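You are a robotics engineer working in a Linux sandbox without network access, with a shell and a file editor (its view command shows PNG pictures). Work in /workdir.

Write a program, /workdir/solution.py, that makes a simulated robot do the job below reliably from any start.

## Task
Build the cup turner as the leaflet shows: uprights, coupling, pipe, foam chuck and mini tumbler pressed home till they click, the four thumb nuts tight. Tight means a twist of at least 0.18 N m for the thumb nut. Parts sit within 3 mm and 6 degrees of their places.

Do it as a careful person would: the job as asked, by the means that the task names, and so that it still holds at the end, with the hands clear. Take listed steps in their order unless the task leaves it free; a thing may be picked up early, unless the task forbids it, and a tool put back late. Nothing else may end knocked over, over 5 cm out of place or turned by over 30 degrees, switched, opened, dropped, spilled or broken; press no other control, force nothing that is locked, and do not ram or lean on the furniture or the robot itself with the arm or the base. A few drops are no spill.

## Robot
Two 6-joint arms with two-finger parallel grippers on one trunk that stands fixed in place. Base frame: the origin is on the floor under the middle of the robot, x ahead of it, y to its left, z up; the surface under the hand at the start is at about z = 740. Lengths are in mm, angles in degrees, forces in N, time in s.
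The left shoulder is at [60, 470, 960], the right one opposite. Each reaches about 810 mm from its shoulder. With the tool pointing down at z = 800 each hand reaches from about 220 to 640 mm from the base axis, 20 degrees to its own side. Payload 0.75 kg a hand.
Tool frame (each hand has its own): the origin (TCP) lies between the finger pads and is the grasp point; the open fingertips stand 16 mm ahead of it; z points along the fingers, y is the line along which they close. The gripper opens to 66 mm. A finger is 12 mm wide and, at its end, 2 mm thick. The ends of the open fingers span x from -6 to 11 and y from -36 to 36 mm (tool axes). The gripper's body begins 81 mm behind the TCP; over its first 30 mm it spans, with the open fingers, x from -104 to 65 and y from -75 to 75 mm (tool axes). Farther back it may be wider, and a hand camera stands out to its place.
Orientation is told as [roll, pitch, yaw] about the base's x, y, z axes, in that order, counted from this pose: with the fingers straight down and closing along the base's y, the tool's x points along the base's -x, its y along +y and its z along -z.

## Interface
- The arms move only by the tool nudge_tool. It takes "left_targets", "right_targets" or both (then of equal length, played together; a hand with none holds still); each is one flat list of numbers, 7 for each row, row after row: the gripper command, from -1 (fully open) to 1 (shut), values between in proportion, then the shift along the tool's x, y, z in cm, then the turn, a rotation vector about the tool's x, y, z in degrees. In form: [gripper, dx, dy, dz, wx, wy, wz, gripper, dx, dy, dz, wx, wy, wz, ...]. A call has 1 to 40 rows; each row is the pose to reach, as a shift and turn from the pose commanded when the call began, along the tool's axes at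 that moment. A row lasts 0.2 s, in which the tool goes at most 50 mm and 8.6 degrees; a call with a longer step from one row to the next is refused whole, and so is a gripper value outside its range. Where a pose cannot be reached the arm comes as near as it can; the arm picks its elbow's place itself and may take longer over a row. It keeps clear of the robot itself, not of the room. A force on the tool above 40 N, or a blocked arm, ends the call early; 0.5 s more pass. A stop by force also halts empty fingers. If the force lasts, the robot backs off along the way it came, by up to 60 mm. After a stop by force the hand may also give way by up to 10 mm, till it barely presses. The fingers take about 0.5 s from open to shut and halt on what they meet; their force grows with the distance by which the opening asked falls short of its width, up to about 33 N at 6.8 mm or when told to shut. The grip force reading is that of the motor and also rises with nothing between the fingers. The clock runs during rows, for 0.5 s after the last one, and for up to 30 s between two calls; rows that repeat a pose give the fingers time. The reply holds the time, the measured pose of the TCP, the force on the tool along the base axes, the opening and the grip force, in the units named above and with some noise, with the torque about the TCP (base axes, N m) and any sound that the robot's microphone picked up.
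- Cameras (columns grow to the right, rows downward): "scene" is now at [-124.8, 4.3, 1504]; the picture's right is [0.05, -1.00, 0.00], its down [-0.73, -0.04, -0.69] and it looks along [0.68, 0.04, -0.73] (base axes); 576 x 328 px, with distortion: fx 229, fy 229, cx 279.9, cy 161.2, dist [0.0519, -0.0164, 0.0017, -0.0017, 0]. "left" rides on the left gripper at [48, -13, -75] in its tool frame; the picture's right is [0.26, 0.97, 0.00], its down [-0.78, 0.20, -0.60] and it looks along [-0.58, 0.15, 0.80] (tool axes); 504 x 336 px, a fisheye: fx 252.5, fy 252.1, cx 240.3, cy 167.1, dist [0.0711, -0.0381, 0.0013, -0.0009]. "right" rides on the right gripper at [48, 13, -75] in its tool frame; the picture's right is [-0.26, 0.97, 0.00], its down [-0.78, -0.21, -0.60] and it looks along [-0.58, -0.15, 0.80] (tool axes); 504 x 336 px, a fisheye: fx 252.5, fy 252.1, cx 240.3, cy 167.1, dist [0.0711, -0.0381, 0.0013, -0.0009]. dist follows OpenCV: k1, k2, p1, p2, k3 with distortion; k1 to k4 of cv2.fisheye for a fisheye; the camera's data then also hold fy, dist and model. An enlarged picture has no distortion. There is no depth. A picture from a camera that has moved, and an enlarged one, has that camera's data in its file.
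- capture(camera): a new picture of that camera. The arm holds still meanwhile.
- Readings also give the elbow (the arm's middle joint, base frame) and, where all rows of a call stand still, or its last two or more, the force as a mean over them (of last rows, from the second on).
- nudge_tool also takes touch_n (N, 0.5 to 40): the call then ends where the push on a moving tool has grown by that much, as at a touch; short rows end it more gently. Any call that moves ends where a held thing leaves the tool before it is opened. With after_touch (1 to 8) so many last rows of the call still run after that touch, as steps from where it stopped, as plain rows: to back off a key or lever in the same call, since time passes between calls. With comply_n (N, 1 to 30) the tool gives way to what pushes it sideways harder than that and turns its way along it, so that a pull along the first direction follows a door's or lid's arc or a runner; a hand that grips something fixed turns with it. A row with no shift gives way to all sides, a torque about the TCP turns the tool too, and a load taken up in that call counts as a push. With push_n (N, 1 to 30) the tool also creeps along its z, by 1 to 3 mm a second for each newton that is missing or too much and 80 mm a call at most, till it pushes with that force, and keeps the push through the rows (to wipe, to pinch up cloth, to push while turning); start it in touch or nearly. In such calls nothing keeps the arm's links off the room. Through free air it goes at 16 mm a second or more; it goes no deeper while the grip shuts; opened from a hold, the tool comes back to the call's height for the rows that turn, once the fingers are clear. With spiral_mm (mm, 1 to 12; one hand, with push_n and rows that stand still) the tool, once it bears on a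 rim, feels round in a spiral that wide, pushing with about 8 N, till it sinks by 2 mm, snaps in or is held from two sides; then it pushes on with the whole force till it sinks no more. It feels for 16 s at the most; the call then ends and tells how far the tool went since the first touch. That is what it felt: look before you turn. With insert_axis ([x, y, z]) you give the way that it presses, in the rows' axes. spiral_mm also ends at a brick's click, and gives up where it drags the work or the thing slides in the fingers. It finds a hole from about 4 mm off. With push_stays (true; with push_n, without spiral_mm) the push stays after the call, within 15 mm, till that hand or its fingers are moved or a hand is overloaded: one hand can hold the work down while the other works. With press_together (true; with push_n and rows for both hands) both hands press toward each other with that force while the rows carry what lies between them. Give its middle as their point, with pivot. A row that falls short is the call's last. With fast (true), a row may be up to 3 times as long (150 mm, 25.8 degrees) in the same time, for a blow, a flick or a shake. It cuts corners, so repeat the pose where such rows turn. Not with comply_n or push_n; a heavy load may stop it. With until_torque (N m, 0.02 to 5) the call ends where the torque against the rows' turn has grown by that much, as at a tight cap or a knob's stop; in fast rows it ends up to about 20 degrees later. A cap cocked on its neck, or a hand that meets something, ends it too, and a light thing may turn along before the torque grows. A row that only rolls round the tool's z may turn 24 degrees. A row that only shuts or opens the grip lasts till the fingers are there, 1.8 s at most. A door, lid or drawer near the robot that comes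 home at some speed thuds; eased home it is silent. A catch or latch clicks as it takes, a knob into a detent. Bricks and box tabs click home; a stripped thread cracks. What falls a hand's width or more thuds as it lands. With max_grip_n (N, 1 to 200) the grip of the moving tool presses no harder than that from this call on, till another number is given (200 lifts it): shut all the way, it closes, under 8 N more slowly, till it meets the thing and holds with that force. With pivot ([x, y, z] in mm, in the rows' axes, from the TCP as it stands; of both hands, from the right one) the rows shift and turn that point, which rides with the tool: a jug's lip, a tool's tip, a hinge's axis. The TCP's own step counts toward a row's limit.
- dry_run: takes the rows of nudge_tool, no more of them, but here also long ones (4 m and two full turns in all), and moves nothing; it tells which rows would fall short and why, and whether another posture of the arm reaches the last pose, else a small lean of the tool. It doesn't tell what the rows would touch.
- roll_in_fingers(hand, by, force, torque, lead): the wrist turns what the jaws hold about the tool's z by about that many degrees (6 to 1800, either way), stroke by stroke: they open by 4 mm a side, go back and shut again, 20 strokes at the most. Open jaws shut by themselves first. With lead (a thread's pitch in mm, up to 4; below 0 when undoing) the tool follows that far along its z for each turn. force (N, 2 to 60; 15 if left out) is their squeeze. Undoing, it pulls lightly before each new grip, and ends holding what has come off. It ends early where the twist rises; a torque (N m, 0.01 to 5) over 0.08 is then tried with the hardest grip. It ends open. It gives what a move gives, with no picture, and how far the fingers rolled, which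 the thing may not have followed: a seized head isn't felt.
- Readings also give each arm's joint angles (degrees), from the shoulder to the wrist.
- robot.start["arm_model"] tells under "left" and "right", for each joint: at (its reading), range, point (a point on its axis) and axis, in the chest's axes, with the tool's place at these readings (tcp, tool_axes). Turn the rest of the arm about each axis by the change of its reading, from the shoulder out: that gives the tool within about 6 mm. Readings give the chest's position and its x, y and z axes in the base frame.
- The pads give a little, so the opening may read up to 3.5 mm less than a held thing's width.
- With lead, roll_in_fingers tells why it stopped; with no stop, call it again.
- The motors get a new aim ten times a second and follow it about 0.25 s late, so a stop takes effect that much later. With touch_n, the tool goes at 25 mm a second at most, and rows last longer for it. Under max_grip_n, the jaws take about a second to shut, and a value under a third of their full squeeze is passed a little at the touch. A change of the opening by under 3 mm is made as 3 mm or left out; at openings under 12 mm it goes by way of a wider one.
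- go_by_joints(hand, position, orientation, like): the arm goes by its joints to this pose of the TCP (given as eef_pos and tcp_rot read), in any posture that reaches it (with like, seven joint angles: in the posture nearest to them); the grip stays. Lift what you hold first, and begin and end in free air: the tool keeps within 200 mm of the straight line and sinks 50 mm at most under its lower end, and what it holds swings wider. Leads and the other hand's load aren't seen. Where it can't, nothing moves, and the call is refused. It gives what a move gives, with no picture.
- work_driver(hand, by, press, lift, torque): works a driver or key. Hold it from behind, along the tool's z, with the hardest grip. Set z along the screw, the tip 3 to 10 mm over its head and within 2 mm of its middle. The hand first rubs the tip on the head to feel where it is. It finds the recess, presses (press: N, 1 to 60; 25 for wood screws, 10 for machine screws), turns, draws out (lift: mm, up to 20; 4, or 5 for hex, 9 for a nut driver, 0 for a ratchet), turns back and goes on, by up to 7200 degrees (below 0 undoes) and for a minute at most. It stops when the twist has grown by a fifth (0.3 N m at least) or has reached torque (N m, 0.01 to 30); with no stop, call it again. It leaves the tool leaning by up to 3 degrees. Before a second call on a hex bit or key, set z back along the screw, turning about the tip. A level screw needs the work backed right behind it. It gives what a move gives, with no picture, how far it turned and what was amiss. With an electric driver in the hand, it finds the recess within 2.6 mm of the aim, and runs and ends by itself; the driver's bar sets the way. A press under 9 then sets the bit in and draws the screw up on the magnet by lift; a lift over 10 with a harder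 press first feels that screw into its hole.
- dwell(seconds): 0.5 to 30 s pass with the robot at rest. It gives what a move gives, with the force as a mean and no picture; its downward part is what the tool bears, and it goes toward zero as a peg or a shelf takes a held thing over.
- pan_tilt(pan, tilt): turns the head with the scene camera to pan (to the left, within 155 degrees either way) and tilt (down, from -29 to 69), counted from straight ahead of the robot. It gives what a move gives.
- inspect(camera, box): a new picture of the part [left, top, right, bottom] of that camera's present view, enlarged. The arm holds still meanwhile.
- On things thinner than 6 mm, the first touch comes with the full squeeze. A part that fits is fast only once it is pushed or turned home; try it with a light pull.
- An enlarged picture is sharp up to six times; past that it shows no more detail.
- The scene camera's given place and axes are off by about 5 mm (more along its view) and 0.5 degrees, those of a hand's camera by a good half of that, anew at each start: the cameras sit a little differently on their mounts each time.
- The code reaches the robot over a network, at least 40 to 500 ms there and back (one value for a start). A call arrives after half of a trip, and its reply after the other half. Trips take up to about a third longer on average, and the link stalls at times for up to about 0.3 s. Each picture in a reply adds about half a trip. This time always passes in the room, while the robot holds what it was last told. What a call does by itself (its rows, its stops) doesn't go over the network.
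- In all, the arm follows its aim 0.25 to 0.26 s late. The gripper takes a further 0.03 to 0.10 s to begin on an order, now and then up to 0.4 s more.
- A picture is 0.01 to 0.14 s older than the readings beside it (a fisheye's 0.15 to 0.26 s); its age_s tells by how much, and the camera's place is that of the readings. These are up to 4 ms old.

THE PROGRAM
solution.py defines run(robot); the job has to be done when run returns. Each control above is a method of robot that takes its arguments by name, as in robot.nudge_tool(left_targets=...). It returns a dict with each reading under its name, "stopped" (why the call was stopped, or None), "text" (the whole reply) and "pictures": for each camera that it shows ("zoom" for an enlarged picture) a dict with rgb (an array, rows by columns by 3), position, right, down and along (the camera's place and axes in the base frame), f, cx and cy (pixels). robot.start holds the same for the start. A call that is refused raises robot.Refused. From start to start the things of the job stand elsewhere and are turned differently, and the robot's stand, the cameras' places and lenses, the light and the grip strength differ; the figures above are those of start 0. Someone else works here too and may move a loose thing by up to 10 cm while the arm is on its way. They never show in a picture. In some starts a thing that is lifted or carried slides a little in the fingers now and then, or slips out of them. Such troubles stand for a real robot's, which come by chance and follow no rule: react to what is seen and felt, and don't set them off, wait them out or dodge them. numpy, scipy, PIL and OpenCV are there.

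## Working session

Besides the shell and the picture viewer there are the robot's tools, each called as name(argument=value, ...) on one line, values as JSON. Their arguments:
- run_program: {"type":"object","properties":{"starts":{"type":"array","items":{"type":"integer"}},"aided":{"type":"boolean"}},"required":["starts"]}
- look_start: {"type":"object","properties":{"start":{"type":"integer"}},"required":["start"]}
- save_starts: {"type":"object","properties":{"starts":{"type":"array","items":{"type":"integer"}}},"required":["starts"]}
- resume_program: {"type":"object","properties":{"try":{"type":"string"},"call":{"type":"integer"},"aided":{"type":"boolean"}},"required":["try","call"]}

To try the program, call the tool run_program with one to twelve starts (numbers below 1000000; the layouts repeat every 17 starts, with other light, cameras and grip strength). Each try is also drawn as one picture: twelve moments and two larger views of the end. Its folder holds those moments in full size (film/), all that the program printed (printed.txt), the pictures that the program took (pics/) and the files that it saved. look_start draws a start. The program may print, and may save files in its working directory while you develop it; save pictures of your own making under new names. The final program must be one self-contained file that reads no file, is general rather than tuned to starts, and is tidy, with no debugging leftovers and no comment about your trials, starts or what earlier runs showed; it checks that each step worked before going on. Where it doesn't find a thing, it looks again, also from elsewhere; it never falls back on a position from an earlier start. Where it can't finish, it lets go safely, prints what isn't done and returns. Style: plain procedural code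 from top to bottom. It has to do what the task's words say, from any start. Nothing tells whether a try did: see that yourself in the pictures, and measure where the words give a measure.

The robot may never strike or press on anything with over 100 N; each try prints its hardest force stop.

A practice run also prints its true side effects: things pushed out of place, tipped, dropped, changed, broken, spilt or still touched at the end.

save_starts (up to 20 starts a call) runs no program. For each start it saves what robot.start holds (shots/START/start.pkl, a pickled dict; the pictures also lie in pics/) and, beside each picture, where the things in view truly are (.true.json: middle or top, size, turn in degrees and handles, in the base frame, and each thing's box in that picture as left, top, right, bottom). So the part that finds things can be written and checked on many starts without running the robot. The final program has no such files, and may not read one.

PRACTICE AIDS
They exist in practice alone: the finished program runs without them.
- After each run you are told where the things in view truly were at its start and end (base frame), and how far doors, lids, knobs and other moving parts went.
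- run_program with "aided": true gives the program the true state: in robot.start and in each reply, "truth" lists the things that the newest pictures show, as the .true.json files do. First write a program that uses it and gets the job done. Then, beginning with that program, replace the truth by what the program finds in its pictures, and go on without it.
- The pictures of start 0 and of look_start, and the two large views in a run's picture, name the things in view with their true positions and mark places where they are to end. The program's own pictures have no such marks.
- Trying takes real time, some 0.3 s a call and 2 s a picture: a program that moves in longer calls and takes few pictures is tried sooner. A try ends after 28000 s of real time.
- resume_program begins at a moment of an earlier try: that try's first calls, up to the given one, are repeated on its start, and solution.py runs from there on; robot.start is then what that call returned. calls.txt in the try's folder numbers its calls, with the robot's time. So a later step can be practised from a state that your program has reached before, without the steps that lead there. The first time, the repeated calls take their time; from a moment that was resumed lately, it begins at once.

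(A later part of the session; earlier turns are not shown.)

```bash
cd /workdir; cat src/d_vision.py src/e_arms.py
```

```text
# ---------------------------------------------------------------- fitting models to pictures

def camera_pose(picture):
    axes = np.array([picture["right"], picture["down"], picture["along"]], float).T
    return pose(Rotation.from_matrix(axes).as_matrix(), picture["position"])


def prepare(picture, camera):
    """A view: an enlarged picture with its slopes and thinned edges. The soft rims of shadows are played down."""
    smooth = cv2.GaussianBlur(picture["rgb"].astype(np.float32), (0, 0), 1.1)
    level = smooth - 0.8 * cv2.GaussianBlur(smooth, (0, 0), 3.0)
    scale = 1 / (8 * np.sqrt(120 * (cv2.blur(cv2.blur(smooth.mean(2), (21, 21)), (21, 21)) + 20)))[..., None]
    gx, gy = cv2.Sobel(level, -1, 1, 0) * scale, cv2.Sobel(level, -1, 0, 1) * scale
    xx, xy, yy = (cv2.GaussianBlur((a * b).sum(2), (0, 0), 0.7) for a, b in ((gx, gx), (gx, gy), (gy, gy)))
    strength = np.sqrt(np.hypot(xx - yy, 2 * xy))
    grain = max(float(np.median(np.sqrt(xx + yy))), 0.0015)
    twice = np.arctan2(2 * xy, xx - yy)
    u, v = np.meshgrid(np.arange(level.shape[1], dtype=np.float32), np.arange(level.shape[0], dtype=np.float32))
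    du, dv = np.cos(twice / 2), np.sin(twice / 2)
    ridge = np.all([strength >= cv2.remap(strength, u + s * du, v + s * dv, cv2.INTER_LINEAR) for s in SIDES], 0)
    weight = ridge * strength ** 2 / (strength ** 2 + (3 * grain) ** 2)
    return dict(rgb=smooth, f=picture["f"], centre=np.array([picture["cx"], picture["cy"]]), camera=camera,
                size=np.array(level.shape[1::-1]), slopes=(gx, gy), grain=grain, blurred={}, covers=(),
                edges=np.dstack([weight * np.cos(twice), weight * np.sin(twice)]).astype(np.float32))


def project(view, points):
    local = apply(inverse(view["camera"]), points)
    return local[..., :2] / np.maximum(local[..., 2:], 1) * view["f"] + view["centre"]


def in_picture(view, pixels):
    return np.all((pixels > 3) & (pixels < view["size"] - 4), -1)


def sample(image, pixels):
    pixels = pixels.astype(np.float32)
    return cv2.remap(image, pixels[..., 0], pixels[..., 1], cv2.INTER_LINEAR, borderMode=cv2.BORDER_REPLICATE)


def visible_edges(view, model, T, limit=800):
    """Indices of the model's edge points that show when it has pose T; the view's covers are (model, pose, fringe)."""
    eye = view["camera"][:3, 3]
    way = apply(inverse(T), eye) - model["points"]
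    outline = (way * model["left"]).sum(1) * (way * model["right"]).sum(1) < 0
    k = np.flatnonzero(model["sharp"] | outline)
    k = k[in_picture(view, project(view, apply(T, model["points"][k])))]
    k = k[np.linspace(0, len(k) - 1, min(len(k), limit)).astype(int)]
    for cover, place, fringe in [*view["covers"], (model, T, -0.3)]:
        k = k[~hidden_by(cover, place, apply(T, model["points"][k]), eye, fringe)]
    return k


def edge_normals(view, model, T, k):
    """Edge points, their pixels, the edges' normals there and the share of the picture's edges that each stands for."""
    points = apply(T, model["points"][k])
    pixels = project(view, points)
    along = project(view, points + model["along"][k] @ T[:3, :3].T) - pixels
    length = norm(along) * model["length"][k]
    return points, pixels, unit(along)[:, ::-1] * [1, -1], length / length.sum()


def nearest_edges(view, pixels, normals, spread):
    """For each pixel, how far along its normal the likeliest edge of the picture lies, and how clear that is."""
    steps = np.arange(-np.ceil(2.5 * spread) - 1, np.ceil(2.5 * spread) + 1.1)
    line = pixels[:, None] + steps[:, None] * normals[:, None]
    gx, gy = (sum(sample(g, line + side * normals[:, None, ::-1] * [1, -1]) for side in (-2, 0, 2)) / 3 for g in view["slopes"])
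    nx, ny = normals.T[:, :, None, None].astype(np.float32)
    across, lengthwise = norm(gx * nx + gy * ny), norm(gx * ny - gy * nx)
    before, here, after = across[:, :-2], across[:, 1:-1], across[:, 2:]
    place = steps[1:-1] + np.clip(0.5 * (before - after) / np.minimum(before + after - 2 * here, -1e-9), -0.5, 0.5)
    strength = np.maximum(here - 2 * lengthwise[:, 1:-1], 0) * (here >= before) * (here > after)
    appeal = np.sqrt(strength) * np.exp(-0.5 * (place / spread) ** 2)
    best = np.arange(len(pixels)), appeal.argmax(1)
    return place[best], strength[best] ** 2 / (strength[best] ** 2 + (2.5 * view["grain"]) ** 2)


def pixel_rates(view, points, normals, pivot):
    """How far edge points move along their normals in the picture for each component of a step."""
    local = apply(inverse(view["camera"]), points)
    depth = local[:, 2:]
    rate = np.c_[normals, -(normals * local[:, :2]).sum(1, keepdims=True) / depth] * view["f"] / depth
    rate = rate @ view["camera"][:3, :3].T
    return np.c_[rate, np.radians(np.cross(points - pivot, rate))]


def doubt_of(shifts, turns, axes=np.eye(4)):
    """The covariance of a step, from its spreads along and about a frame's axes."""
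    R = np.kron(np.eye(2), axes[:3, :3])
    return R @ np.diag(np.r_[np.ones(3) * shifts, np.ones(3) * turns] ** 2) @ R.T


def edge_evidence(view, model, T, k, spread):
    """For the edge points k: their rates, their gaps to the picture's edges, how clear those are, and their shares."""
    points, pixels, normals, share = edge_normals(view, model, T, k)
    return pixel_rates(view, points, normals, apply(T, model["middle"])), *nearest_edges(view, pixels, normals, spread), share


def refine(views, model, guess, doubt, start=None, spreads=(5, 3, 2, 1.3, 1, 1)):
    """Fits the model's edges in one view or more. doubt is the covariance of a step from the guess, about the model's middle."""
    T = guess if start is None else start
    prior = np.linalg.inv(doubt)
    for n, spread in enumerate(spreads):
        if n % 3 == 0:
            shown = [(view, k) for view in views for k in [visible_edges(view, model, T)] if len(k) >= 12]
        if not shown:
            return dict(pose=guess, score=0.0, doubt=doubt, surprise=0.0)
        rates, gap, clarity, share = (np.concatenate(column) for column in zip(*[edge_evidence(view, model, T, k, spread) for view, k in shown]))
        so_far, step = step_between(guess, T, model["middle"]), np.zeros(6)
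        for _ in range(3):
            weight = 60 * share * clarity / (1 + ((gap - rates @ step) / (0.6 * spread)) ** 2) ** 2 / (0.6 * spread) ** 2
            evidence = rates.T @ (rates * weight[:, None])
            step = np.linalg.solve(evidence + prior, rates.T @ (weight * gap) - prior @ so_far)
        T = moved(T, apply(T, model["middle"]), step)
    agreement = clarity * np.exp(-0.5 * ((gap - rates @ step) / 0.9) ** 2)
    return dict(pose=T, score=float(share @ agreement) / len(shown), doubt=np.linalg.inv(evidence + prior),
                surprise=float((so_far + step) @ prior @ (so_far + step)))


def best_shifts(view, model, T, reach, count=2, blur=2.0):
    """Scores and poses near T, shifted across the line of sight by up to reach mm, at which the edges agree best."""
    k = visible_edges(view, model, T, 220)
    if len(k) < 12:
        return []
    _, pixels, normals, share = edge_normals(view, model, T, k)
    if blur not in view["blurred"]:
        view["blurred"][blur] = cv2.GaussianBlur(view["edges"], (0, 0), blur)[::2, ::2] * blur * 2.5
    per_mm = view["f"] / apply(inverse(view["camera"]) @ T, model["middle"])[2]
    half = int(np.clip(reach * per_mm / 2, 1, 70)) + 1
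    field = np.pad(view["blurred"][blur], ((half, half), (half, half), (0, 0)))
    windows = np.lib.stride_tricks.sliding_window_view(field, (2 * half + 1, 2 * half + 1), (0, 1))
    u, v = np.round(pixels / 2).astype(int).T
    twice = np.c_[normals[:, 0] ** 2 - normals[:, 1] ** 2, 2 * normals[:, 0] * normals[:, 1]]
    score = np.tensordot((twice * share[:, None]).astype(np.float32), windows[v, u], 2)
    rows, columns = np.nonzero(score >= cv2.dilate(score, np.ones((5, 5), np.uint8)))
    best = np.argsort(-score[rows, columns])[:count]
    return [(score[row, column], shift(view["camera"][:3, :2] @ [column - half, row - half] * 2 / per_mm) @ T)
            for row, column in zip(rows[best], columns[best])]


# ---------------------------------------------------------------- the arms

SHOULDERS = {"left": np.array([60.0, 470, 960]), "right": np.array([60.0, -470, 960])}
UPPER_ARM, FOREARM, HAND = np.array([60.0, 0, 300]), 300.0, 199.8
JOINT_LOW, JOINT_HIGH = np.array([-130, -80, 24, -140, 16, -164]), np.array([130, 63, 165, 140, 119, 164])
STIFFNESS = np.array([2.5, 6, 8, 1.4, 2, 0.27])                  # N m for a degree
JOINT_SCATTER = np.array([0.08, 0.15, 0.12, 0.1, 0.12, 0.12])
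FLANGE, DOWN = spin(Y, 90), np.diag([-1.0, 1, -1])


def arm_poses(hand, q):
    """The tool's pose, the elbow and the wrist for one set of joint angles or many."""
    R = spin(Z, q[..., 0]) @ spin(Y, q[..., 1])
    elbow = SHOULDERS[hand] + R @ UPPER_ARM
    R = R @ spin(Y, q[..., 2] - 90)
    wrist = elbow + FOREARM * R[..., 0]
    R = R @ spin(X, q[..., 3]) @ spin(Y, q[..., 4]) @ spin(X, q[..., 5]) @ FLANGE
    return pose(R, wrist + HAND * R[..., 2]), elbow, wrist


def joints_for(hand, T):
    """Joint angles for one tool pose or many; beyond reach the arm is stretched toward it."""
    x, y, z = (T[..., :3, 3] - HAND * T[..., :3, 2] - SHOULDERS[hand]).T
    out, upper = np.hypot(x, y), norm(UPPER_ARM)
    span = np.hypot(out, z)
    rise = np.arctan2(z, out) + np.arccos(np.clip((upper ** 2 + span ** 2 - FOREARM ** 2) / (2 * upper * span), -1, 1))
    waist = np.degrees(np.arctan2(y, x))
    shoulder = np.degrees(np.arctan2(UPPER_ARM[2], UPPER_ARM[0]) - rise)
    dip = np.degrees(np.arctan2(upper * np.sin(rise) - z, out - upper * np.cos(rise)))
    M = spin(Y, -dip) @ spin(Z, -waist) @ T[..., :3, :3] @ FLANGE.T
    wrist = np.degrees([np.arctan2(M[..., 1, 0], -M[..., 2, 0]), np.arccos(np.clip(M[..., 0, 0], -1, 1)),
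                        np.arctan2(M[..., 0, 1], M[..., 0, 2])])
    return np.stack([waist, shoulder, dip - shoulder + 90, *wrist], -1)


def joint_room(q):
    """Degrees left to the nearest joint limit."""
    return np.minimum(q - JOINT_LOW, JOINT_HIGH - q).min(-1)


def friction_band(hand, q):
    """A joint comes to rest in a band beside its aim: the band's middle and half its width."""
    T, elbow, wrist = arm_poses(hand, q)
    lever = 0.83 * elbow + 1.02 * wrist + 0.4 * T[..., :3, 3] - 2.25 * SHOULDERS[hand]
    load = 9.81e-3 * (lever * spin(Z, q[..., 0])[..., 0]).sum(-1)[..., None] * np.eye(6)[1]
    return [0, 0.23, 0.34, 0, 0, 0] + 0.142 * load, arms[hand]["friction"] + 0.099 * load


def read_pose(reply, hand):
    return pose(Rotation.from_euler("xyz", reply[hand + "_tcp_rot"], degrees=True).as_matrix() @ DOWN, reply[hand + "_eef_pos"])


def joints(hand):
    """The true joint angles: the readings and their calibrated offsets."""
    return arms[hand]["read"] + arms[hand]["offsets"]


def tool_pose(hand):
    return arm_poses(hand, joints(hand))[0]


def listen(reply):
    """Counts the clicks of parts that go home and the pops of parts that come out again."""
    for line in reply["text"].splitlines():
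        if line.startswith("heard"):
            world["clicks"] += line.count("snap") + line.count("click")
            world["pops"] += line.count("pop")
    return reply


def take_readings(reply):
    listen(reply)
    for hand, arm in arms.items():
        arm.update(read=joints_for(hand, read_pose(reply, hand)), opening=reply[hand + "_gripper_width"],
                   squeeze=reply[hand + "_grip_force"], twist=read_pose(reply, hand)[:3, 2] @ reply[hand + "_wrist_torque"],
                   force=np.array(reply.get(hand + "_mean force", reply[hand + "_force"])))
        if arm["held"]:
            put(arm["held"], tool_pose(hand) @ arm["held"]["in hand"])
    return reply


def resting_aim(hand, q):
    """The aim at which the joints stay at q and press on nothing."""
    return q - arms[hand]["offsets"] - friction_band(hand, q)[0]


def forget_aim(hand):
    """After the robot has moved by itself, its aim is taken to lie in the middle of the friction band."""
    arms[hand].update(aim=resting_aim(hand, joints(hand)), trust=0.0)


def send(aims, **options):
    """Runs rows of joint aims for one hand or both. The last aim of the shorter list is held."""
    count = max(len(rows) for rows in aims.values())
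    aims = {hand: np.vstack([arms[hand]["aim"], rows] + [rows[-1]] * (count - len(rows))) for hand, rows in aims.items()}
    tools = [arm_poses(hand, rows)[0] for hand, rows in aims.items()]
    steps = np.array([to_vector(inverse(T[:-1]) @ T[1:]) for T in tools])
    splits = np.maximum(norm(steps[..., :3]) / 47, norm(steps[..., 3:]) / 8.2).max(0).astype(int) + 1
    places = np.concatenate([k + np.arange(1, n + 1) / n for k, n in enumerate(splits)])
    for chunk in np.array_split(places, np.ceil(len(places) / 40)):
        targets, ends = {}, {}
        for hand, rows in aims.items():
            q = np.array([np.interp(chunk, np.arange(count + 1), column) for column in rows.T]).T
            v = to_vector(inverse(arm_poses(hand, arms[hand]["aim"])[0]) @ arm_poses(hand, q)[0])
            targets[hand + "_targets"] = np.c_[np.full(len(q), arms[hand]["grip"]), v[:, :3] / 10, v[:, 3:]].ravel().tolist()
            ends[hand] = q[-1]
        reply = take_readings(world["robot"].nudge_tool(**targets, **options))
        for hand in aims:
            arms[hand].update(aim=ends[hand], trust=arms[hand]["trust"] * (hand + " hand out of reach" not in reply["text"]))
        if reply["stopped"]:
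            for hand in aims:
                forget_aim(hand)
            raise Setback(f"the move was stopped: {reply['stopped']}")
    return reply


def paced(hand, path, speed):
    """Rows along a path of joint angles, at up to speed mm/s and gentle at both ends."""
    T = arm_poses(hand, path)[0]
    steps = to_vector(inverse(T[:-1]) @ T[1:])
    turns = np.maximum(norm(steps[:, 3:]), 0.7 * np.abs(np.diff(path, axis=0)).max(1))
    rows = np.r_[0, np.cumsum(np.maximum(norm(steps[:, :3]) / (0.2 * speed), turns / min(7.5, speed / 12)) + 1e-6)]
    weights = np.r_[0.5, np.ones(int(rows[-1])), 0.5] if rows[-1] > 0.5 else np.ones(1)
    return np.array([np.interp(np.cumsum(weights) / weights.sum() * rows[-1], rows, column) for column in path.T]).T


def aims_for(hand, rows):
    """Aims that lead each joint through its friction to the wanted angles."""
    steps = np.diff(np.vstack([joints(hand), rows]), axis=0)
    way = np.sign(steps) * (np.abs(steps) > 0.035 / len(rows))
    return resting_aim(hand, rows) + way * friction_band(hand, rows)[1], way[-1]


def follow(hand, path, speed, free=True):
    """Moves along a path of joint angles. In free air it learns from where the joints end."""
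    arm, rows = arms[hand], paced(hand, path, speed)
    aims, way = aims_for(hand, rows)
    send({hand: np.vstack([aims, aims[-1], resting_aim(hand, rows[-1])])})
    if free:
        miss = joints(hand) - rows[-1]
        arm["aim"] = arm["aim"] + miss * (1 - 0.7 * arm["trust"])
        arm["friction"] = np.clip(arm["friction"] - 0.12 * arm["trust"] * way * np.clip(miss, -0.3, 0.3), 0.03, 0.8)
        arm["trust"] = min(arm["trust"] + 0.5, 1)


def straight_line(hand, start, end):
    step = step_between(start, end, np.zeros(3))
    shares = np.linspace(0, 1, int(max(norm(step[:3]) / 8, norm(step[3:]) / 3)) + 2)
    return joints_for(hand, moved(start, start[:3, 3], shares[:, None] * step))


def glide(hand, target, speed=100, free=True):
    path = straight_line(hand, tool_pose(hand), target)
    if joint_room(path).min() < min(-7, joint_room(path[0]) - 1) or np.abs(np.diff(path, axis=0)).max() > 25:
        raise Setback("the arm can't go there in a straight line")
    follow(hand, path, speed, free)


def joint_rates(hand, point):
    """The step of a point of the tool for a degree of each joint, as columns."""
    T = arm_poses(hand, joints(hand) + 0.01 * np.r_[np.zeros((1, 6)), np.eye(6)])[0]
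    return np.array([step_between(T[0], turned, point) for turned in T[1:]]).T / 0.01


def settle(hand, target, point, way, across=0.5, along=1.2):
    """Brings a point of the tool to its place within tolerances across and along a way.
    Every joint that moves adds an error of its own, so the last corrections use as few joints as will do."""
    weights = np.diag([1 / across] * 3 + [1 / 1.0] * 3)
    weights[:3, :3] -= np.outer(way, way) * (1 / across - 1 / along)
    for attempt in range(9):
        miss = step_between(tool_pose(hand), target, point)
        if norm(weights @ miss) < 1 + 0.1 * attempt:
            return
        if norm(miss[:3]) > 5 or norm(miss[3:]) > 3:
            if attempt > 1:
                raise Setback("something is in the hand's way")
            glide(hand, target, 70)
            continue
        rates, choices = weights @ joint_rates(hand, point), []
        for used in list(itertools.product((0, 1), repeat=6))[1:]:
            change = np.linalg.solve((rates * used).T @ (rates * used) + np.eye(6), (rates * used).T @ weights @ miss)
            choices.append((np.hypot(norm(weights @ miss - rates @ change), np.linalg.norm(rates * used * JOINT_SCATTER)), change))
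        follow(hand, joints(hand) + np.outer([0, 1], min(choices, key=lambda choice: choice[0])[1]), 60)


def strain(hand, point, force):
    """How far the joints' aims must lead for a point of the tool to push with a force."""
    return np.degrees(joint_rates(hand, point)[:3].T @ force) / 1000 / STIFFNESS


def push_aim(hand, point, force):
    """The aim at which a point of the tool pushes with a force from where it is."""
    lead = strain(hand, point, force)
    return resting_aim(hand, joints(hand)) + lead + friction_band(hand, joints(hand))[1] * np.clip(lead / 0.2, -1, 1)


def relax(hand):
    send({hand: [resting_aim(hand, joints(hand))] * 2})


def roll(hand, by, opening, step=23, **options):
    """Sets the fingers and turns the last joint alone; tells whether the turn was stopped."""
    arm = arms[hand]
    arm["grip"] = 1 - opening / 33
    rows = [(arm["grip"], 0, 0, 0, 0, 0, angle) for angle in np.linspace(0, by, int(abs(by) / step) + 2)]
    reply = take_readings(world["robot"].nudge_tool(**{hand + "_targets": np.ravel(rows).tolist()}, **options))
    arm["aim"][5] += by
    if reply["stopped"]:
        forget_aim(hand)
    return bool(reply["stopped"])


def set_opening(hand, opening, **options):
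    """Opens the fingers to a width; 0 shuts them with their whole force."""
    arms[hand]["grip"] = float(np.clip(1 - opening / 33, -1, 1))
    send({hand: [arms[hand]["aim"]] * 2}, **options)
```

```bash
cd /workdir; cat src/f_paths.py src/g_look.py
```

```text
# ---------------------------------------------------------------- keeping clear

def gripper_balls():
    """Balls that fill the gripper: x, y, z, radius, and how far y follows the opening."""
    balls = []
    for back, s, k in itertools.product((1.3, 4, 8, 13, 19, 26, 34, 44, 56, 70), SIDES, (-1, 0, 1)):
        radius = 1.2 + 0.16 * back
        balls.append((FINGER_X + k * (3.7 + 0.2 * back), s * (0.1 + 0.1 * back + radius), FINGER_TIP - back, radius, s / 2))
    balls += [(x, y, -86, 16, 0) for x in (-9, 15) for y in np.linspace(-63, 63, 7)]
    balls += [(x, y, z, 18, 0) for x in (-97, -72, -47) for y in (-11, 11) for z in (-101, -123)]
    balls += [(50, y, -80, 18, 0) for y in (-13, 13)] + [(-8, 0, -115, 38, 0), (0, 0, -160, 40, 0), (0, 0, -200, 42, 0)]
    return np.array(balls)


GRIPPER = gripper_balls()
TRUNK_FRONT, TRUNK_TOP = 143.0, 883.0


def spread_points(points, count):
    """Some of the points, as far apart as can be."""
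    chosen, gaps = [], norm(points - points.mean(0)) + 1e3
    for _ in range(count):
        chosen.append(points[gaps.argmax()])
        gaps = np.minimum(gaps, norm(points - chosen[-1]))
    return np.array(chosen)


SKINS = {kind: spread_points(np.r_[model["points"], model["hull"]], 70) for kind, model in MODELS.items()}


def gripper_points(opening):
    return GRIPPER[:, :3] + np.outer(GRIPPER[:, 4], Y) * opening


def arm_balls(hand, q, opening, held=None):
    """Centres and radii of balls for the gripper, the forearm and what is held, for rows of joint angles."""
    T, elbow, wrist = arm_poses(hand, q)
    load = apply(held["in hand"], SKINS[held["kind"]]) if held else np.zeros((0, 3))
    forearm = wrist[:, None] + np.linspace(0.15, 1, 7)[:, None] * (elbow - wrist)[:, None]
    return (np.concatenate([apply(T, gripper_points(opening)), forearm, apply(T, load)], 1),
            np.r_[GRIPPER[:, 3], np.full(7, 40), np.zeros(len(load))])


def standing_things(*but):
    """The things whose places are known and that no hand holds."""
    left_out = [*but, *(arm["held"] for arm in arms.values())]
    return [thing for thing in world["things"] if thing["pose"] is not None and not any(thing is other for other in left_out)]


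def middle_of(thing):
    return apply(thing["pose"], MODELS[thing["kind"]]["middle"])


def gaps(centres, radii, things, horizon=25, room=True):
    """How far each ball is from the things and, with room, from the table, the wall and the robot's trunk, up to a horizon."""
    radii = np.broadcast_to(radii, centres.shape[:-1])
    x, y, z = np.moveaxis(centres, -1, 0)
    trunk = np.hypot(np.maximum(x - TRUNK_FRONT, 0), np.maximum(z - TRUNK_TOP, 0))
    gap = np.minimum(np.min([z - world["table"], world["wall"] - y, trunk], 0) - radii + 1e3 * (not room), horizon)
    for thing in things:
        model = MODELS[thing["kind"]]
        local = apply(inverse(thing["pose"]), centres)
        near = (np.abs(local - model["middle"]) - (model["high"] - model["middle"])).max(-1) < radii + horizon
        if near.any():
            gap[near] = np.minimum(gap[near], distance(model, local[near]) - radii[near])
    return gap


def other(hand):
    return HANDS[hand == "left"]


def arm_gaps(hand, q, opening, things, held=None, horizon=25, beside=None):
    """The gaps of an arm's balls, for rows of joint angles. beside is the other arm's posture, if not its present one."""
    centres, radii = arm_balls(hand, q, opening, held)
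    posture, load = joints(other(hand)) if beside is None else beside, arms[other(hand)]["held"]
    if load:
        things = things + [dict(load, pose=arm_poses(other(hand), posture)[0] @ load["in hand"])]
    gap = gaps(centres, radii, things, horizon)
    (others,), their_radii = arm_balls(other(hand), posture[None], arms[other(hand)]["opening"])
    for centre, radius in zip(others[their_radii > 6], their_radii[their_radii > 6]):
        if norm(centres[:, 0] - centre).min() < 620:
            gap = np.minimum(gap, norm(centres - centre) - radii - radius)
    return gap


def raised(hand, q, height):
    """Joint angles like q, with the tool at some height at least, and drawn in as far as that needs."""
    T, _, wrist = arm_poses(hand, q)
    lift = max(height - T[2, 3], 0) * Z
    arm = wrist + lift - SHOULDERS[hand]
    surplus = max(norm(arm[:2]) - np.sqrt(max(595 ** 2 - arm[2] ** 2, 0)), 0)
    return np.clip(joints_for(hand, shift(lift - surplus * unit(arm * [1, 1, 0])) @ T), JOINT_LOW, JOINT_HIGH)


def through(corners):
    legs = [np.linspace(a, b, int(np.abs((b - a) * [1, 1, 1, 0.4, 0.4, 0.25]).max() / 1.2) + 2)[1:] for a, b in itertools.pairwise(corners)]
    return np.vstack([corners[0], *legs])


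def travel(hand, target, margin=18):
    """Goes to a pose by the shortest of some routes that keeps clear of everything."""
    arm, here, there = arms[hand], joints(hand), joints_for(hand, target)
    routes = [[here, there]]
    for height in np.arange(min(tool_pose(hand)[2, 3], target[2, 3]) + 35, 1130, 45):
        up, down = raised(hand, here, height), raised(hand, there, height)
        routes += [[here, up, there], [here, down, there], [here, up, down, there]]
    paths = sorted((through(route) for route in routes), key=lambda path: len(paced(hand, path, 230)))
    best = (-np.inf, None)
    for path in paths:
        gap = arm_gaps(hand, path, arm["opening"], standing_things(), arm["held"], margin + 5)
        covered = np.r_[0, np.cumsum(norm(np.diff(arm_poses(hand, path)[0][:, :3, 3], axis=0)))][:, None]
        wanted = np.minimum(gap[0].min() + 0.2 * covered, gap[-1].min() + 0.2 * (covered[-1] - covered))
        best = max(best, ((gap - np.minimum(wanted, margin)).min(), path), key=lambda entry: entry[0])
        if best[0] > -0.5:
            break
    if best[0] < -0.6 * margin:
        raise Setback("no clear way was found")
    follow(hand, best[1], 230)


def park(hand):
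    """Draws a hand back to where it hides nothing; with a load it stays low and over the table."""
    x, z = (world["front"] + 60, 980) if arms[hand]["held"] else (220, 1100)
    target = pose(DOWN, [x, 0.85 * SHOULDERS[hand][1], z])
    if norm(tool_pose(hand)[:3, 3] - target[:3, 3]) > 40:
        travel(hand, target)


def leaning_tools(leans=(0, 15, 30, 45), rolls=range(0, 360, 30)):
    """Orientations of a tool that points down or leans to any side."""
    tilts = [spin([np.cos(a), np.sin(a), 0], lean) for lean in leans for a in np.radians(range(0, 360, 45) if lean else [0])]
    return pose(np.array([tilt @ spin(Z, roll) @ DOWN for tilt in tilts for roll in rolls]))


def viewpoints(hand, point, away, margin=35):
    """Clear tool poses, and their joint angles, from which the hand's camera sees a point above its fingers."""
    eye = arms[hand]["mount"]
    T = shift(point) @ leaning_tools() @ shift(-apply(eye, away * unit(np.array([0, -0.22, 1]))))
    q = joints_for(hand, T)
    keep = joint_room(q) > 4
    T, q = T[keep], q[keep]
    keep = arm_gaps(hand, q, arms[hand]["opening"], standing_things(), arms[hand]["held"], margin + 1).min(1, initial=99) > margin
    return T[keep], q[keep]


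# ---------------------------------------------------------------- finding things

# Colours against the table's: log red / green, log blue / green and log brightness, as middle and spread.
WOOD, PLAIN = ((0.28, -0.23, -0.2), (0.13, 0.13, 0.5)), (0.11, 0.06)
COLOURS = {
    "leaflet": ((*PLAIN, 0.3), (0.06, 0.06, 0.15)), "base": ((0.2, -0.14, 0.1), (0.08, 0.11, 0.3)),
    "left tray": ((0.09, 0.1, -0.55), (0.05, 0.05, 0.22)), "right tray": ((0.09, 0.1, -0.55), (0.05, 0.05, 0.22)),
    "motor upright": WOOD, "pipe upright": WOOD, "motor clamp": WOOD, "pipe clamp": WOOD,
    "cord peg": ((0.33, 0.03, -0.75), (0.14, 0.09, 0.35)), "drip pan": ((-0.26, 0.55, -0.4), (0.17, 0.2, 0.5)),
    "motor": ((0.09, 0.01, -0.4), (0.05, 0.06, 0.45)), "washer": ((*PLAIN, 0.1), (0.05, 0.05, 0.3)),
    "thumb nut": ((0.85, 0.08, -0.4), (0.33, 0.16, 0.5)), "coupling": ((0.33, -0.35, -0.55), (0.13, 0.22, 0.4)),
    "pipe": ((*PLAIN, 0.2), (0.05, 0.05, 0.25)), "foam chuck": ((-0.22, -0.68, -0.3), (0.17, 0.25, 0.5)),
    "tumbler": ((0.5, 0.31, -0.1), (0.26, 0.16, 0.45)), "table": ((0, 0, -0.1), (0.05, 0.06, 0.4)),
}


NO_FIT = dict(score=0.0, surprise=0.0)


def shades(rgb):
    level = np.log(rgb + 8)
    return np.stack([level[..., 0] - level[..., 1], level[..., 2] - level[..., 1], level.mean(-1)], -1)


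def likeness(view, kind):
    """How much each pixel has the colour of a kind of thing."""
    middle, spread = COLOURS[kind]
    return np.exp(-0.5 * norm((shades(view["rgb"]) - world["table shade"][view["name"]] - middle) / spread) ** 3 / 1.7).astype(np.float32)


def snap(camera, points):
    """A view of the part of a camera's picture that holds the points."""
    lens = world["lenses"][camera]
    eye = world["scene"] if camera == "scene" else tool_pose(camera) @ arms[camera]["mount"]
    local = apply(inverse(eye), points)
    angle = np.radians(np.minimum(angle_between(local, Z), 60))[:, None]
    pixels = unit(local[:, :2]) * lens["f"] * (np.tan(angle) if camera == "scene" else angle * (1 + 0.05 * angle ** 2))
    size = np.array(lens["rgb"].shape[1::-1])
    low, high = (np.clip(corner + [lens["cx"], lens["cy"]], 0, size) for corner in (pixels.min(0), pixels.max(0)))
    shape = size / size[1] if camera == "scene" else np.ones(2)
    half = shape * np.clip(((high - low) / shape).max() / 2 + 3, size[1] / 11, size[1] / 2)
    centre = np.clip((low + high) / 2, half, size - half)
    reply = listen(world["robot"].inspect(camera=camera, box=[int(v) for v in np.r_[centre - half, centre + half]]))
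    return dict(prepare(reply["pictures"]["zoom"], eye), name=camera)


def around(point, radius):
    return point + radius * np.r_[np.eye(3), -np.eye(3)]


def outline_of(model, T, slack):
    return np.vstack([around(point, slack) for point in apply(T, model["corners"])])


def aimed_at(view, *targets):
    """The view with what may stand between the camera and its targets: the grippers and the other things."""
    covers = []
    for hand in HANDS:
        if hand == view["name"] or in_view(view, PALM, tool_pose(hand)) or in_view(view, FINGERS[0], tool_pose(hand)):
            covers += [(fingers(arms[hand]["opening"]), tool_pose(hand), 0.8)] + [(PALM, tool_pose(hand), 3)] * (hand != view["name"])
    for thing in world["things"]:
        if thing["pose"] is not None and not any(thing is target for target in targets) and in_view(view, MODELS[thing["kind"]], thing["pose"]):
            covers.append((MODELS[thing["kind"]], thing["pose"], -0.9))
    return dict(view, covers=covers)


def in_view(view, model, T):
    pixels = project(view, apply(T, model["corners"]))
    return np.all(pixels.max(0) > 0) and np.all(pixels.min(0) < view["size"])


def shade_around(view, thing):
    """The table's shades in a ring round a thing."""
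    ring = apply(thing["pose"], np.c_[arc((0, 0), 1, 0, 357, 120) * (MODELS[thing["kind"]]["high"][:2] * 1.2 + 30), np.zeros(120)])
    for model, place, _ in aimed_at(view)["covers"]:
        ring = ring[~hidden_by(model, place, ring, view["camera"][:3, 3], 2)]
    pixels = project(view, ring)
    column, row = pixels[in_picture(view, pixels)].astype(int).T
    return shades(view["rgb"][row, column])


def silhouette(view, model, T):
    mask = np.zeros(view["size"][::-1], np.uint8)
    pixels = np.clip(project(view, apply(T, model["hull"])), -3000, 3000)
    return cv2.fillConvexPoly(mask, cv2.convexHull(np.round(pixels).astype(np.int32)), 1)


def fit_near(views, model, T, doubt):
    """The best fit of a model that is within its doubt of pose T."""
    reach, middle, starts = 2.5 * np.sqrt(np.linalg.eigvalsh(doubt[:3, :3])[-1]), apply(T, model["middle"]), [T]
    for view in views:
        steps = np.random.default_rng(0).multivariate_normal(np.zeros(6), doubt, 12)
        sight = middle - view["camera"][:3, 3]
        steps[:, :3] = np.outer(steps[:, :3] @ unit(sight), unit(sight))
        change = (np.radians(norm(steps[:, 3:])) + norm(steps[:, :3]) / norm(sight)).mean() * model["radius"] * view["f"] / norm(sight)
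        tries = [T, *moved(T, middle, np.stack([steps, -steps])[:, :int(change / 1.5)].reshape(-1, 6))] if change > 3 else [T]
        hits = [hit for guess in tries for hit in best_shifts(view, model, guess, reach, blur=2.5)]
        starts += [start for _, start in sorted(hits, key=lambda hit: -hit[0])[:4 // len(views)]]
    best = max((refine(views, model, T, doubt, start) for start in starts), key=merit)
    return max(best, refine(views, model, T, doubt, best["pose"], (6, 5, 4, 3, 2, 1.3, 1, 1)), key=merit)


def merit(fit):
    return fit["score"] - 0.004 * fit["surprise"] + 0.4 * fit.get("overlap", 0)


def mounted():
    return [thing for thing in world["things"] if "on base" in thing]


def model_of(thing):
    """A thing's model; that of the base takes in all that is on it."""
    if thing["kind"] != "base":
        return MODELS[thing["kind"]]
    return group([(MODELS["base"], np.eye(4))] + [(MODELS[part["kind"]], part["on base"]) for part in mounted()])


def put(thing, T):
    """Notes where a thing is, or with None that this is not known."""
    thing["pose"] = T
    for part in mounted() if thing["kind"] == "base" else []:
        part["pose"] = None if T is None else T @ part["on base"]


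def rest_orientations(kind, step, rests):
    """The ways a kind of thing can lie, at headings some degrees apart."""
    found = []
    for up in rests:
        turns = SYMMETRY.get(kind, 1) if up[:2] == (0, 0) else 1
        headings = np.arange(-30, 31, step) if kind == "leaflet" else np.arange(0, 360 / turns, step) if turns < ROUND else [0]
        found += [turn(Z, a) @ aligning(np.array(up, float), Z) for a in headings]
    return found


def let_down(kind, T, way):
    """Pose T, slid along a way till the thing lies on top of the build, or on the base, a tray or the table."""
    model = MODELS[kind]
    supports = [thing for thing in standing_things() if kind not in ("base", "leaflet", *TRAYS)]
    foot = np.r_[apply(T, model["middle"])[:2], apply(T, model["hull"])[:, 2].min()]
    offsets = np.outer(world["table"] + np.arange(150, -0.1, -0.5) - foot[2], way / way[2])
    build = [thing for thing in supports if "on base" in thing]
    met = offsets[gaps(foot + offsets, 0, build, 2, False) < 0]
    if len(met) and gaps(apply(T, SKINS[kind]) + met[0] + 1.5 * Z, 0, build, 2, False).min() > 0:
        return shift(met[0]) @ T
    grounds = [thing for thing in supports if thing["kind"] in ("base", *TRAYS)]
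    touching = gaps(apply(T, SKINS[kind]) + offsets[-61:, None], 0, grounds, 2, False).min(1) < 0.1
    return shift(offsets[touching.argmax() - 61 if touching.any() else -1]) @ T


def with_colour(fit, view, model, tint):
    """A fit, also judged by how well its outline parts the tinted pixels from the rest."""
    inside = silhouette(view, model, fit["pose"])
    rim = cv2.dilate(inside, np.ones((2 * int(0.1 * np.sqrt(inside.sum())) + 3,) * 2)) - inside
    within, without = ((tint * mask).sum() / (mask.sum() + 1) for mask in (inside, rim))
    return dict(fit, score=fit["score"] * min(1, 0.5 + 1.5 * within), overlap=within - without)


def search(view, thing, spot, reach, *fits):
    """The best fit of a thing lying in any way near a spot, or of the fits given. The best is also tried end for end."""
    kind, model, view, tint = thing["kind"], model_of(thing), aimed_at(view, thing), unexplained(view, thing)
    per_mm = view["f"] / apply(inverse(view["camera"]), spot)[2]
    tinted = dict(view, edges=view["edges"] * cv2.dilate(tint, np.ones((7, 7)))[..., None], blurred={}, covers=())
    step, blur = np.clip(600 / model["radius"], 5, 15), max(2, round(0.035 * model["radius"] * per_mm))
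    hits, fits = [], [with_colour(fit, view, model, tint) for fit in fits]
    for R in rest_orientations(kind, step, RESTS[kind]):
        T = let_down(kind, shift(spot) @ R @ shift(-MODELS[kind]["middle"]), unit(spot - view["camera"][:3, 3]))
        hits += best_shifts(tinted, model, T, reach, 1, blur)
    tilt = np.clip(400 / model["radius"] - 2, 0.3, 12)
    starts = [T for _, T in sorted(hits, key=lambda hit: -hit[0])[:12]]
    for _ in range(2):
        for T in starts:
            T = let_down(kind, T, unit(apply(T, MODELS[kind]["middle"]) - view["camera"][:3, 3]))
            fit = refine([view], model, T, doubt_of((8, 8, 3), (tilt, tilt, step)), None, (7, 5, 4, 3, 2, 1.5, 1, 1))
            fits.append(with_colour(fit, view, model, tint))
        starts = [turn(Z, 180, apply(fit["pose"], MODELS[kind]["middle"])) @ fit["pose"] for fit in sorted(fits, key=merit)[-1:]]
    return max(fits, key=merit, default=NO_FIT)


def unexplained(view, thing):
    """Which pixels have a thing's colour and belong to nothing else of a like colour."""
    tint = likeness(view, thing["kind"])
    for known in standing_things(thing):
        (ours, our_spread), (theirs, their_spread) = COLOURS[thing["kind"]], COLOURS[known["kind"]]
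        alike = norm(np.subtract(ours, theirs) / np.add(our_spread, their_spread)) < 1.5
        if known["kind"] not in TRAYS and (alike or "on base" not in known):
            mask = cv2.dilate(silhouette(view, MODELS[known["kind"]], known["pose"]), np.ones((3, 3)))
            tint[mask > 0] *= 0.5 if known["kind"] == "base" and thing["kind"] not in TRAYS else 0
    return tint


def table_views():
    return [snap("scene", np.array([(x, y + s * 270, world["table"]) for x in (world["front"] + 20, world["front"] + 560) for s in SIDES])) for y in (440, 0, -440)]


def colour_spots(views, thing):
    """Places on the table where a thing's colour gathers, the likeliest first."""
    model, cell = MODELS[thing["kind"]], 3.0
    grid = np.stack(np.meshgrid(np.arange(world["front"], 1150 if thing["kind"] == "leaflet" else world["front"] + 520, cell), np.arange(-1300, 0, cell) + world["wall"],
                                [world["table"] + (model["middle"][2] if len(RESTS[thing["kind"]]) == 1 else 15)], indexing="ij"), -1)[:, :, 0]
    tint = np.zeros(grid.shape[:2], np.float32)
    for view in views:
        pixels = project(view, grid)
        tint = np.maximum(tint, sample(unexplained(view, thing), pixels) * in_picture(view, pixels))
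    width = 0.4 * model["radius"] / cell
    tint = cv2.GaussianBlur(tint, (0, 0), width) - 0.7 * cv2.GaussianBlur(tint, (0, 0), 3 * width)
    peaks = (tint >= cv2.dilate(tint, np.ones((2 * int(width) + 7,) * 2))) & (tint > 0.25 * tint.max())
    return grid[peaks][np.argsort(-tint[peaks])]


def misses_near(thing, point):
    """How often a thing was not there when a hand came for it near a point."""
    return sum(norm((point - miss)[:2]) < 25 for miss in thing["misses"])


def best_find(thing, views):
    """The best fit of a thing at the spots of some views that have its colour."""
    radius, best = MODELS[thing["kind"]]["radius"], NO_FIT
    for spot in colour_spots(views, thing)[:6]:
        fit = search(snap(views[0]["name"], around(spot, radius + 30)), thing, spot, 0.4 * radius + 15)
        if fit["score"]:
            fit["surprise"] += 40 * (misses_near(thing, apply(fit["pose"], MODELS[thing["kind"]]["middle"])) // 2)
        best = max(best, fit, key=merit)
        if merit(best) > 0.7:
            break
    return best


def hand_views(point):
    """Views from the free hands: of a point, and then of the rest of the table."""
    for place in [point, *([world["front"] + 170, y, world["table"]] for y in (130, -130, 400, -400))]:
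        hand = HANDS[int(place[1] < 0)]
        T, q = viewpoints(hand, place, 330, 50)
        if len(T) and not arms[hand]["held"]:
            travel(hand, T[np.argmin(angle_between((T @ arms[hand]["mount"])[:, :3, 2], -Z) + np.abs(q - joints(hand)).max(1) / 10)], 40)
            yield snap(hand, around(place, 300))
            park(hand)


def find(thing, views, also=()):
    """Looks over the whole table for a thing; as long as it is in doubt, also in further views."""
    last = thing["pose"]
    put(thing, None)
    best = best_find(thing, views)
    for view in also if merit(best) < 0.5 else ():
        best = max(best, best_find(thing, [view]), key=merit)
        if merit(best) > 0.55:
            break
    if best["score"] < 0.3:
        put(thing, last)
        raise Lost(f"the {thing['kind']} was not found", thing)
    put(thing, best["pose"])
    thing.update(doubt=best["doubt"] + doubt_of((3, 3, 2), 1), sure=False, lost=False)
```

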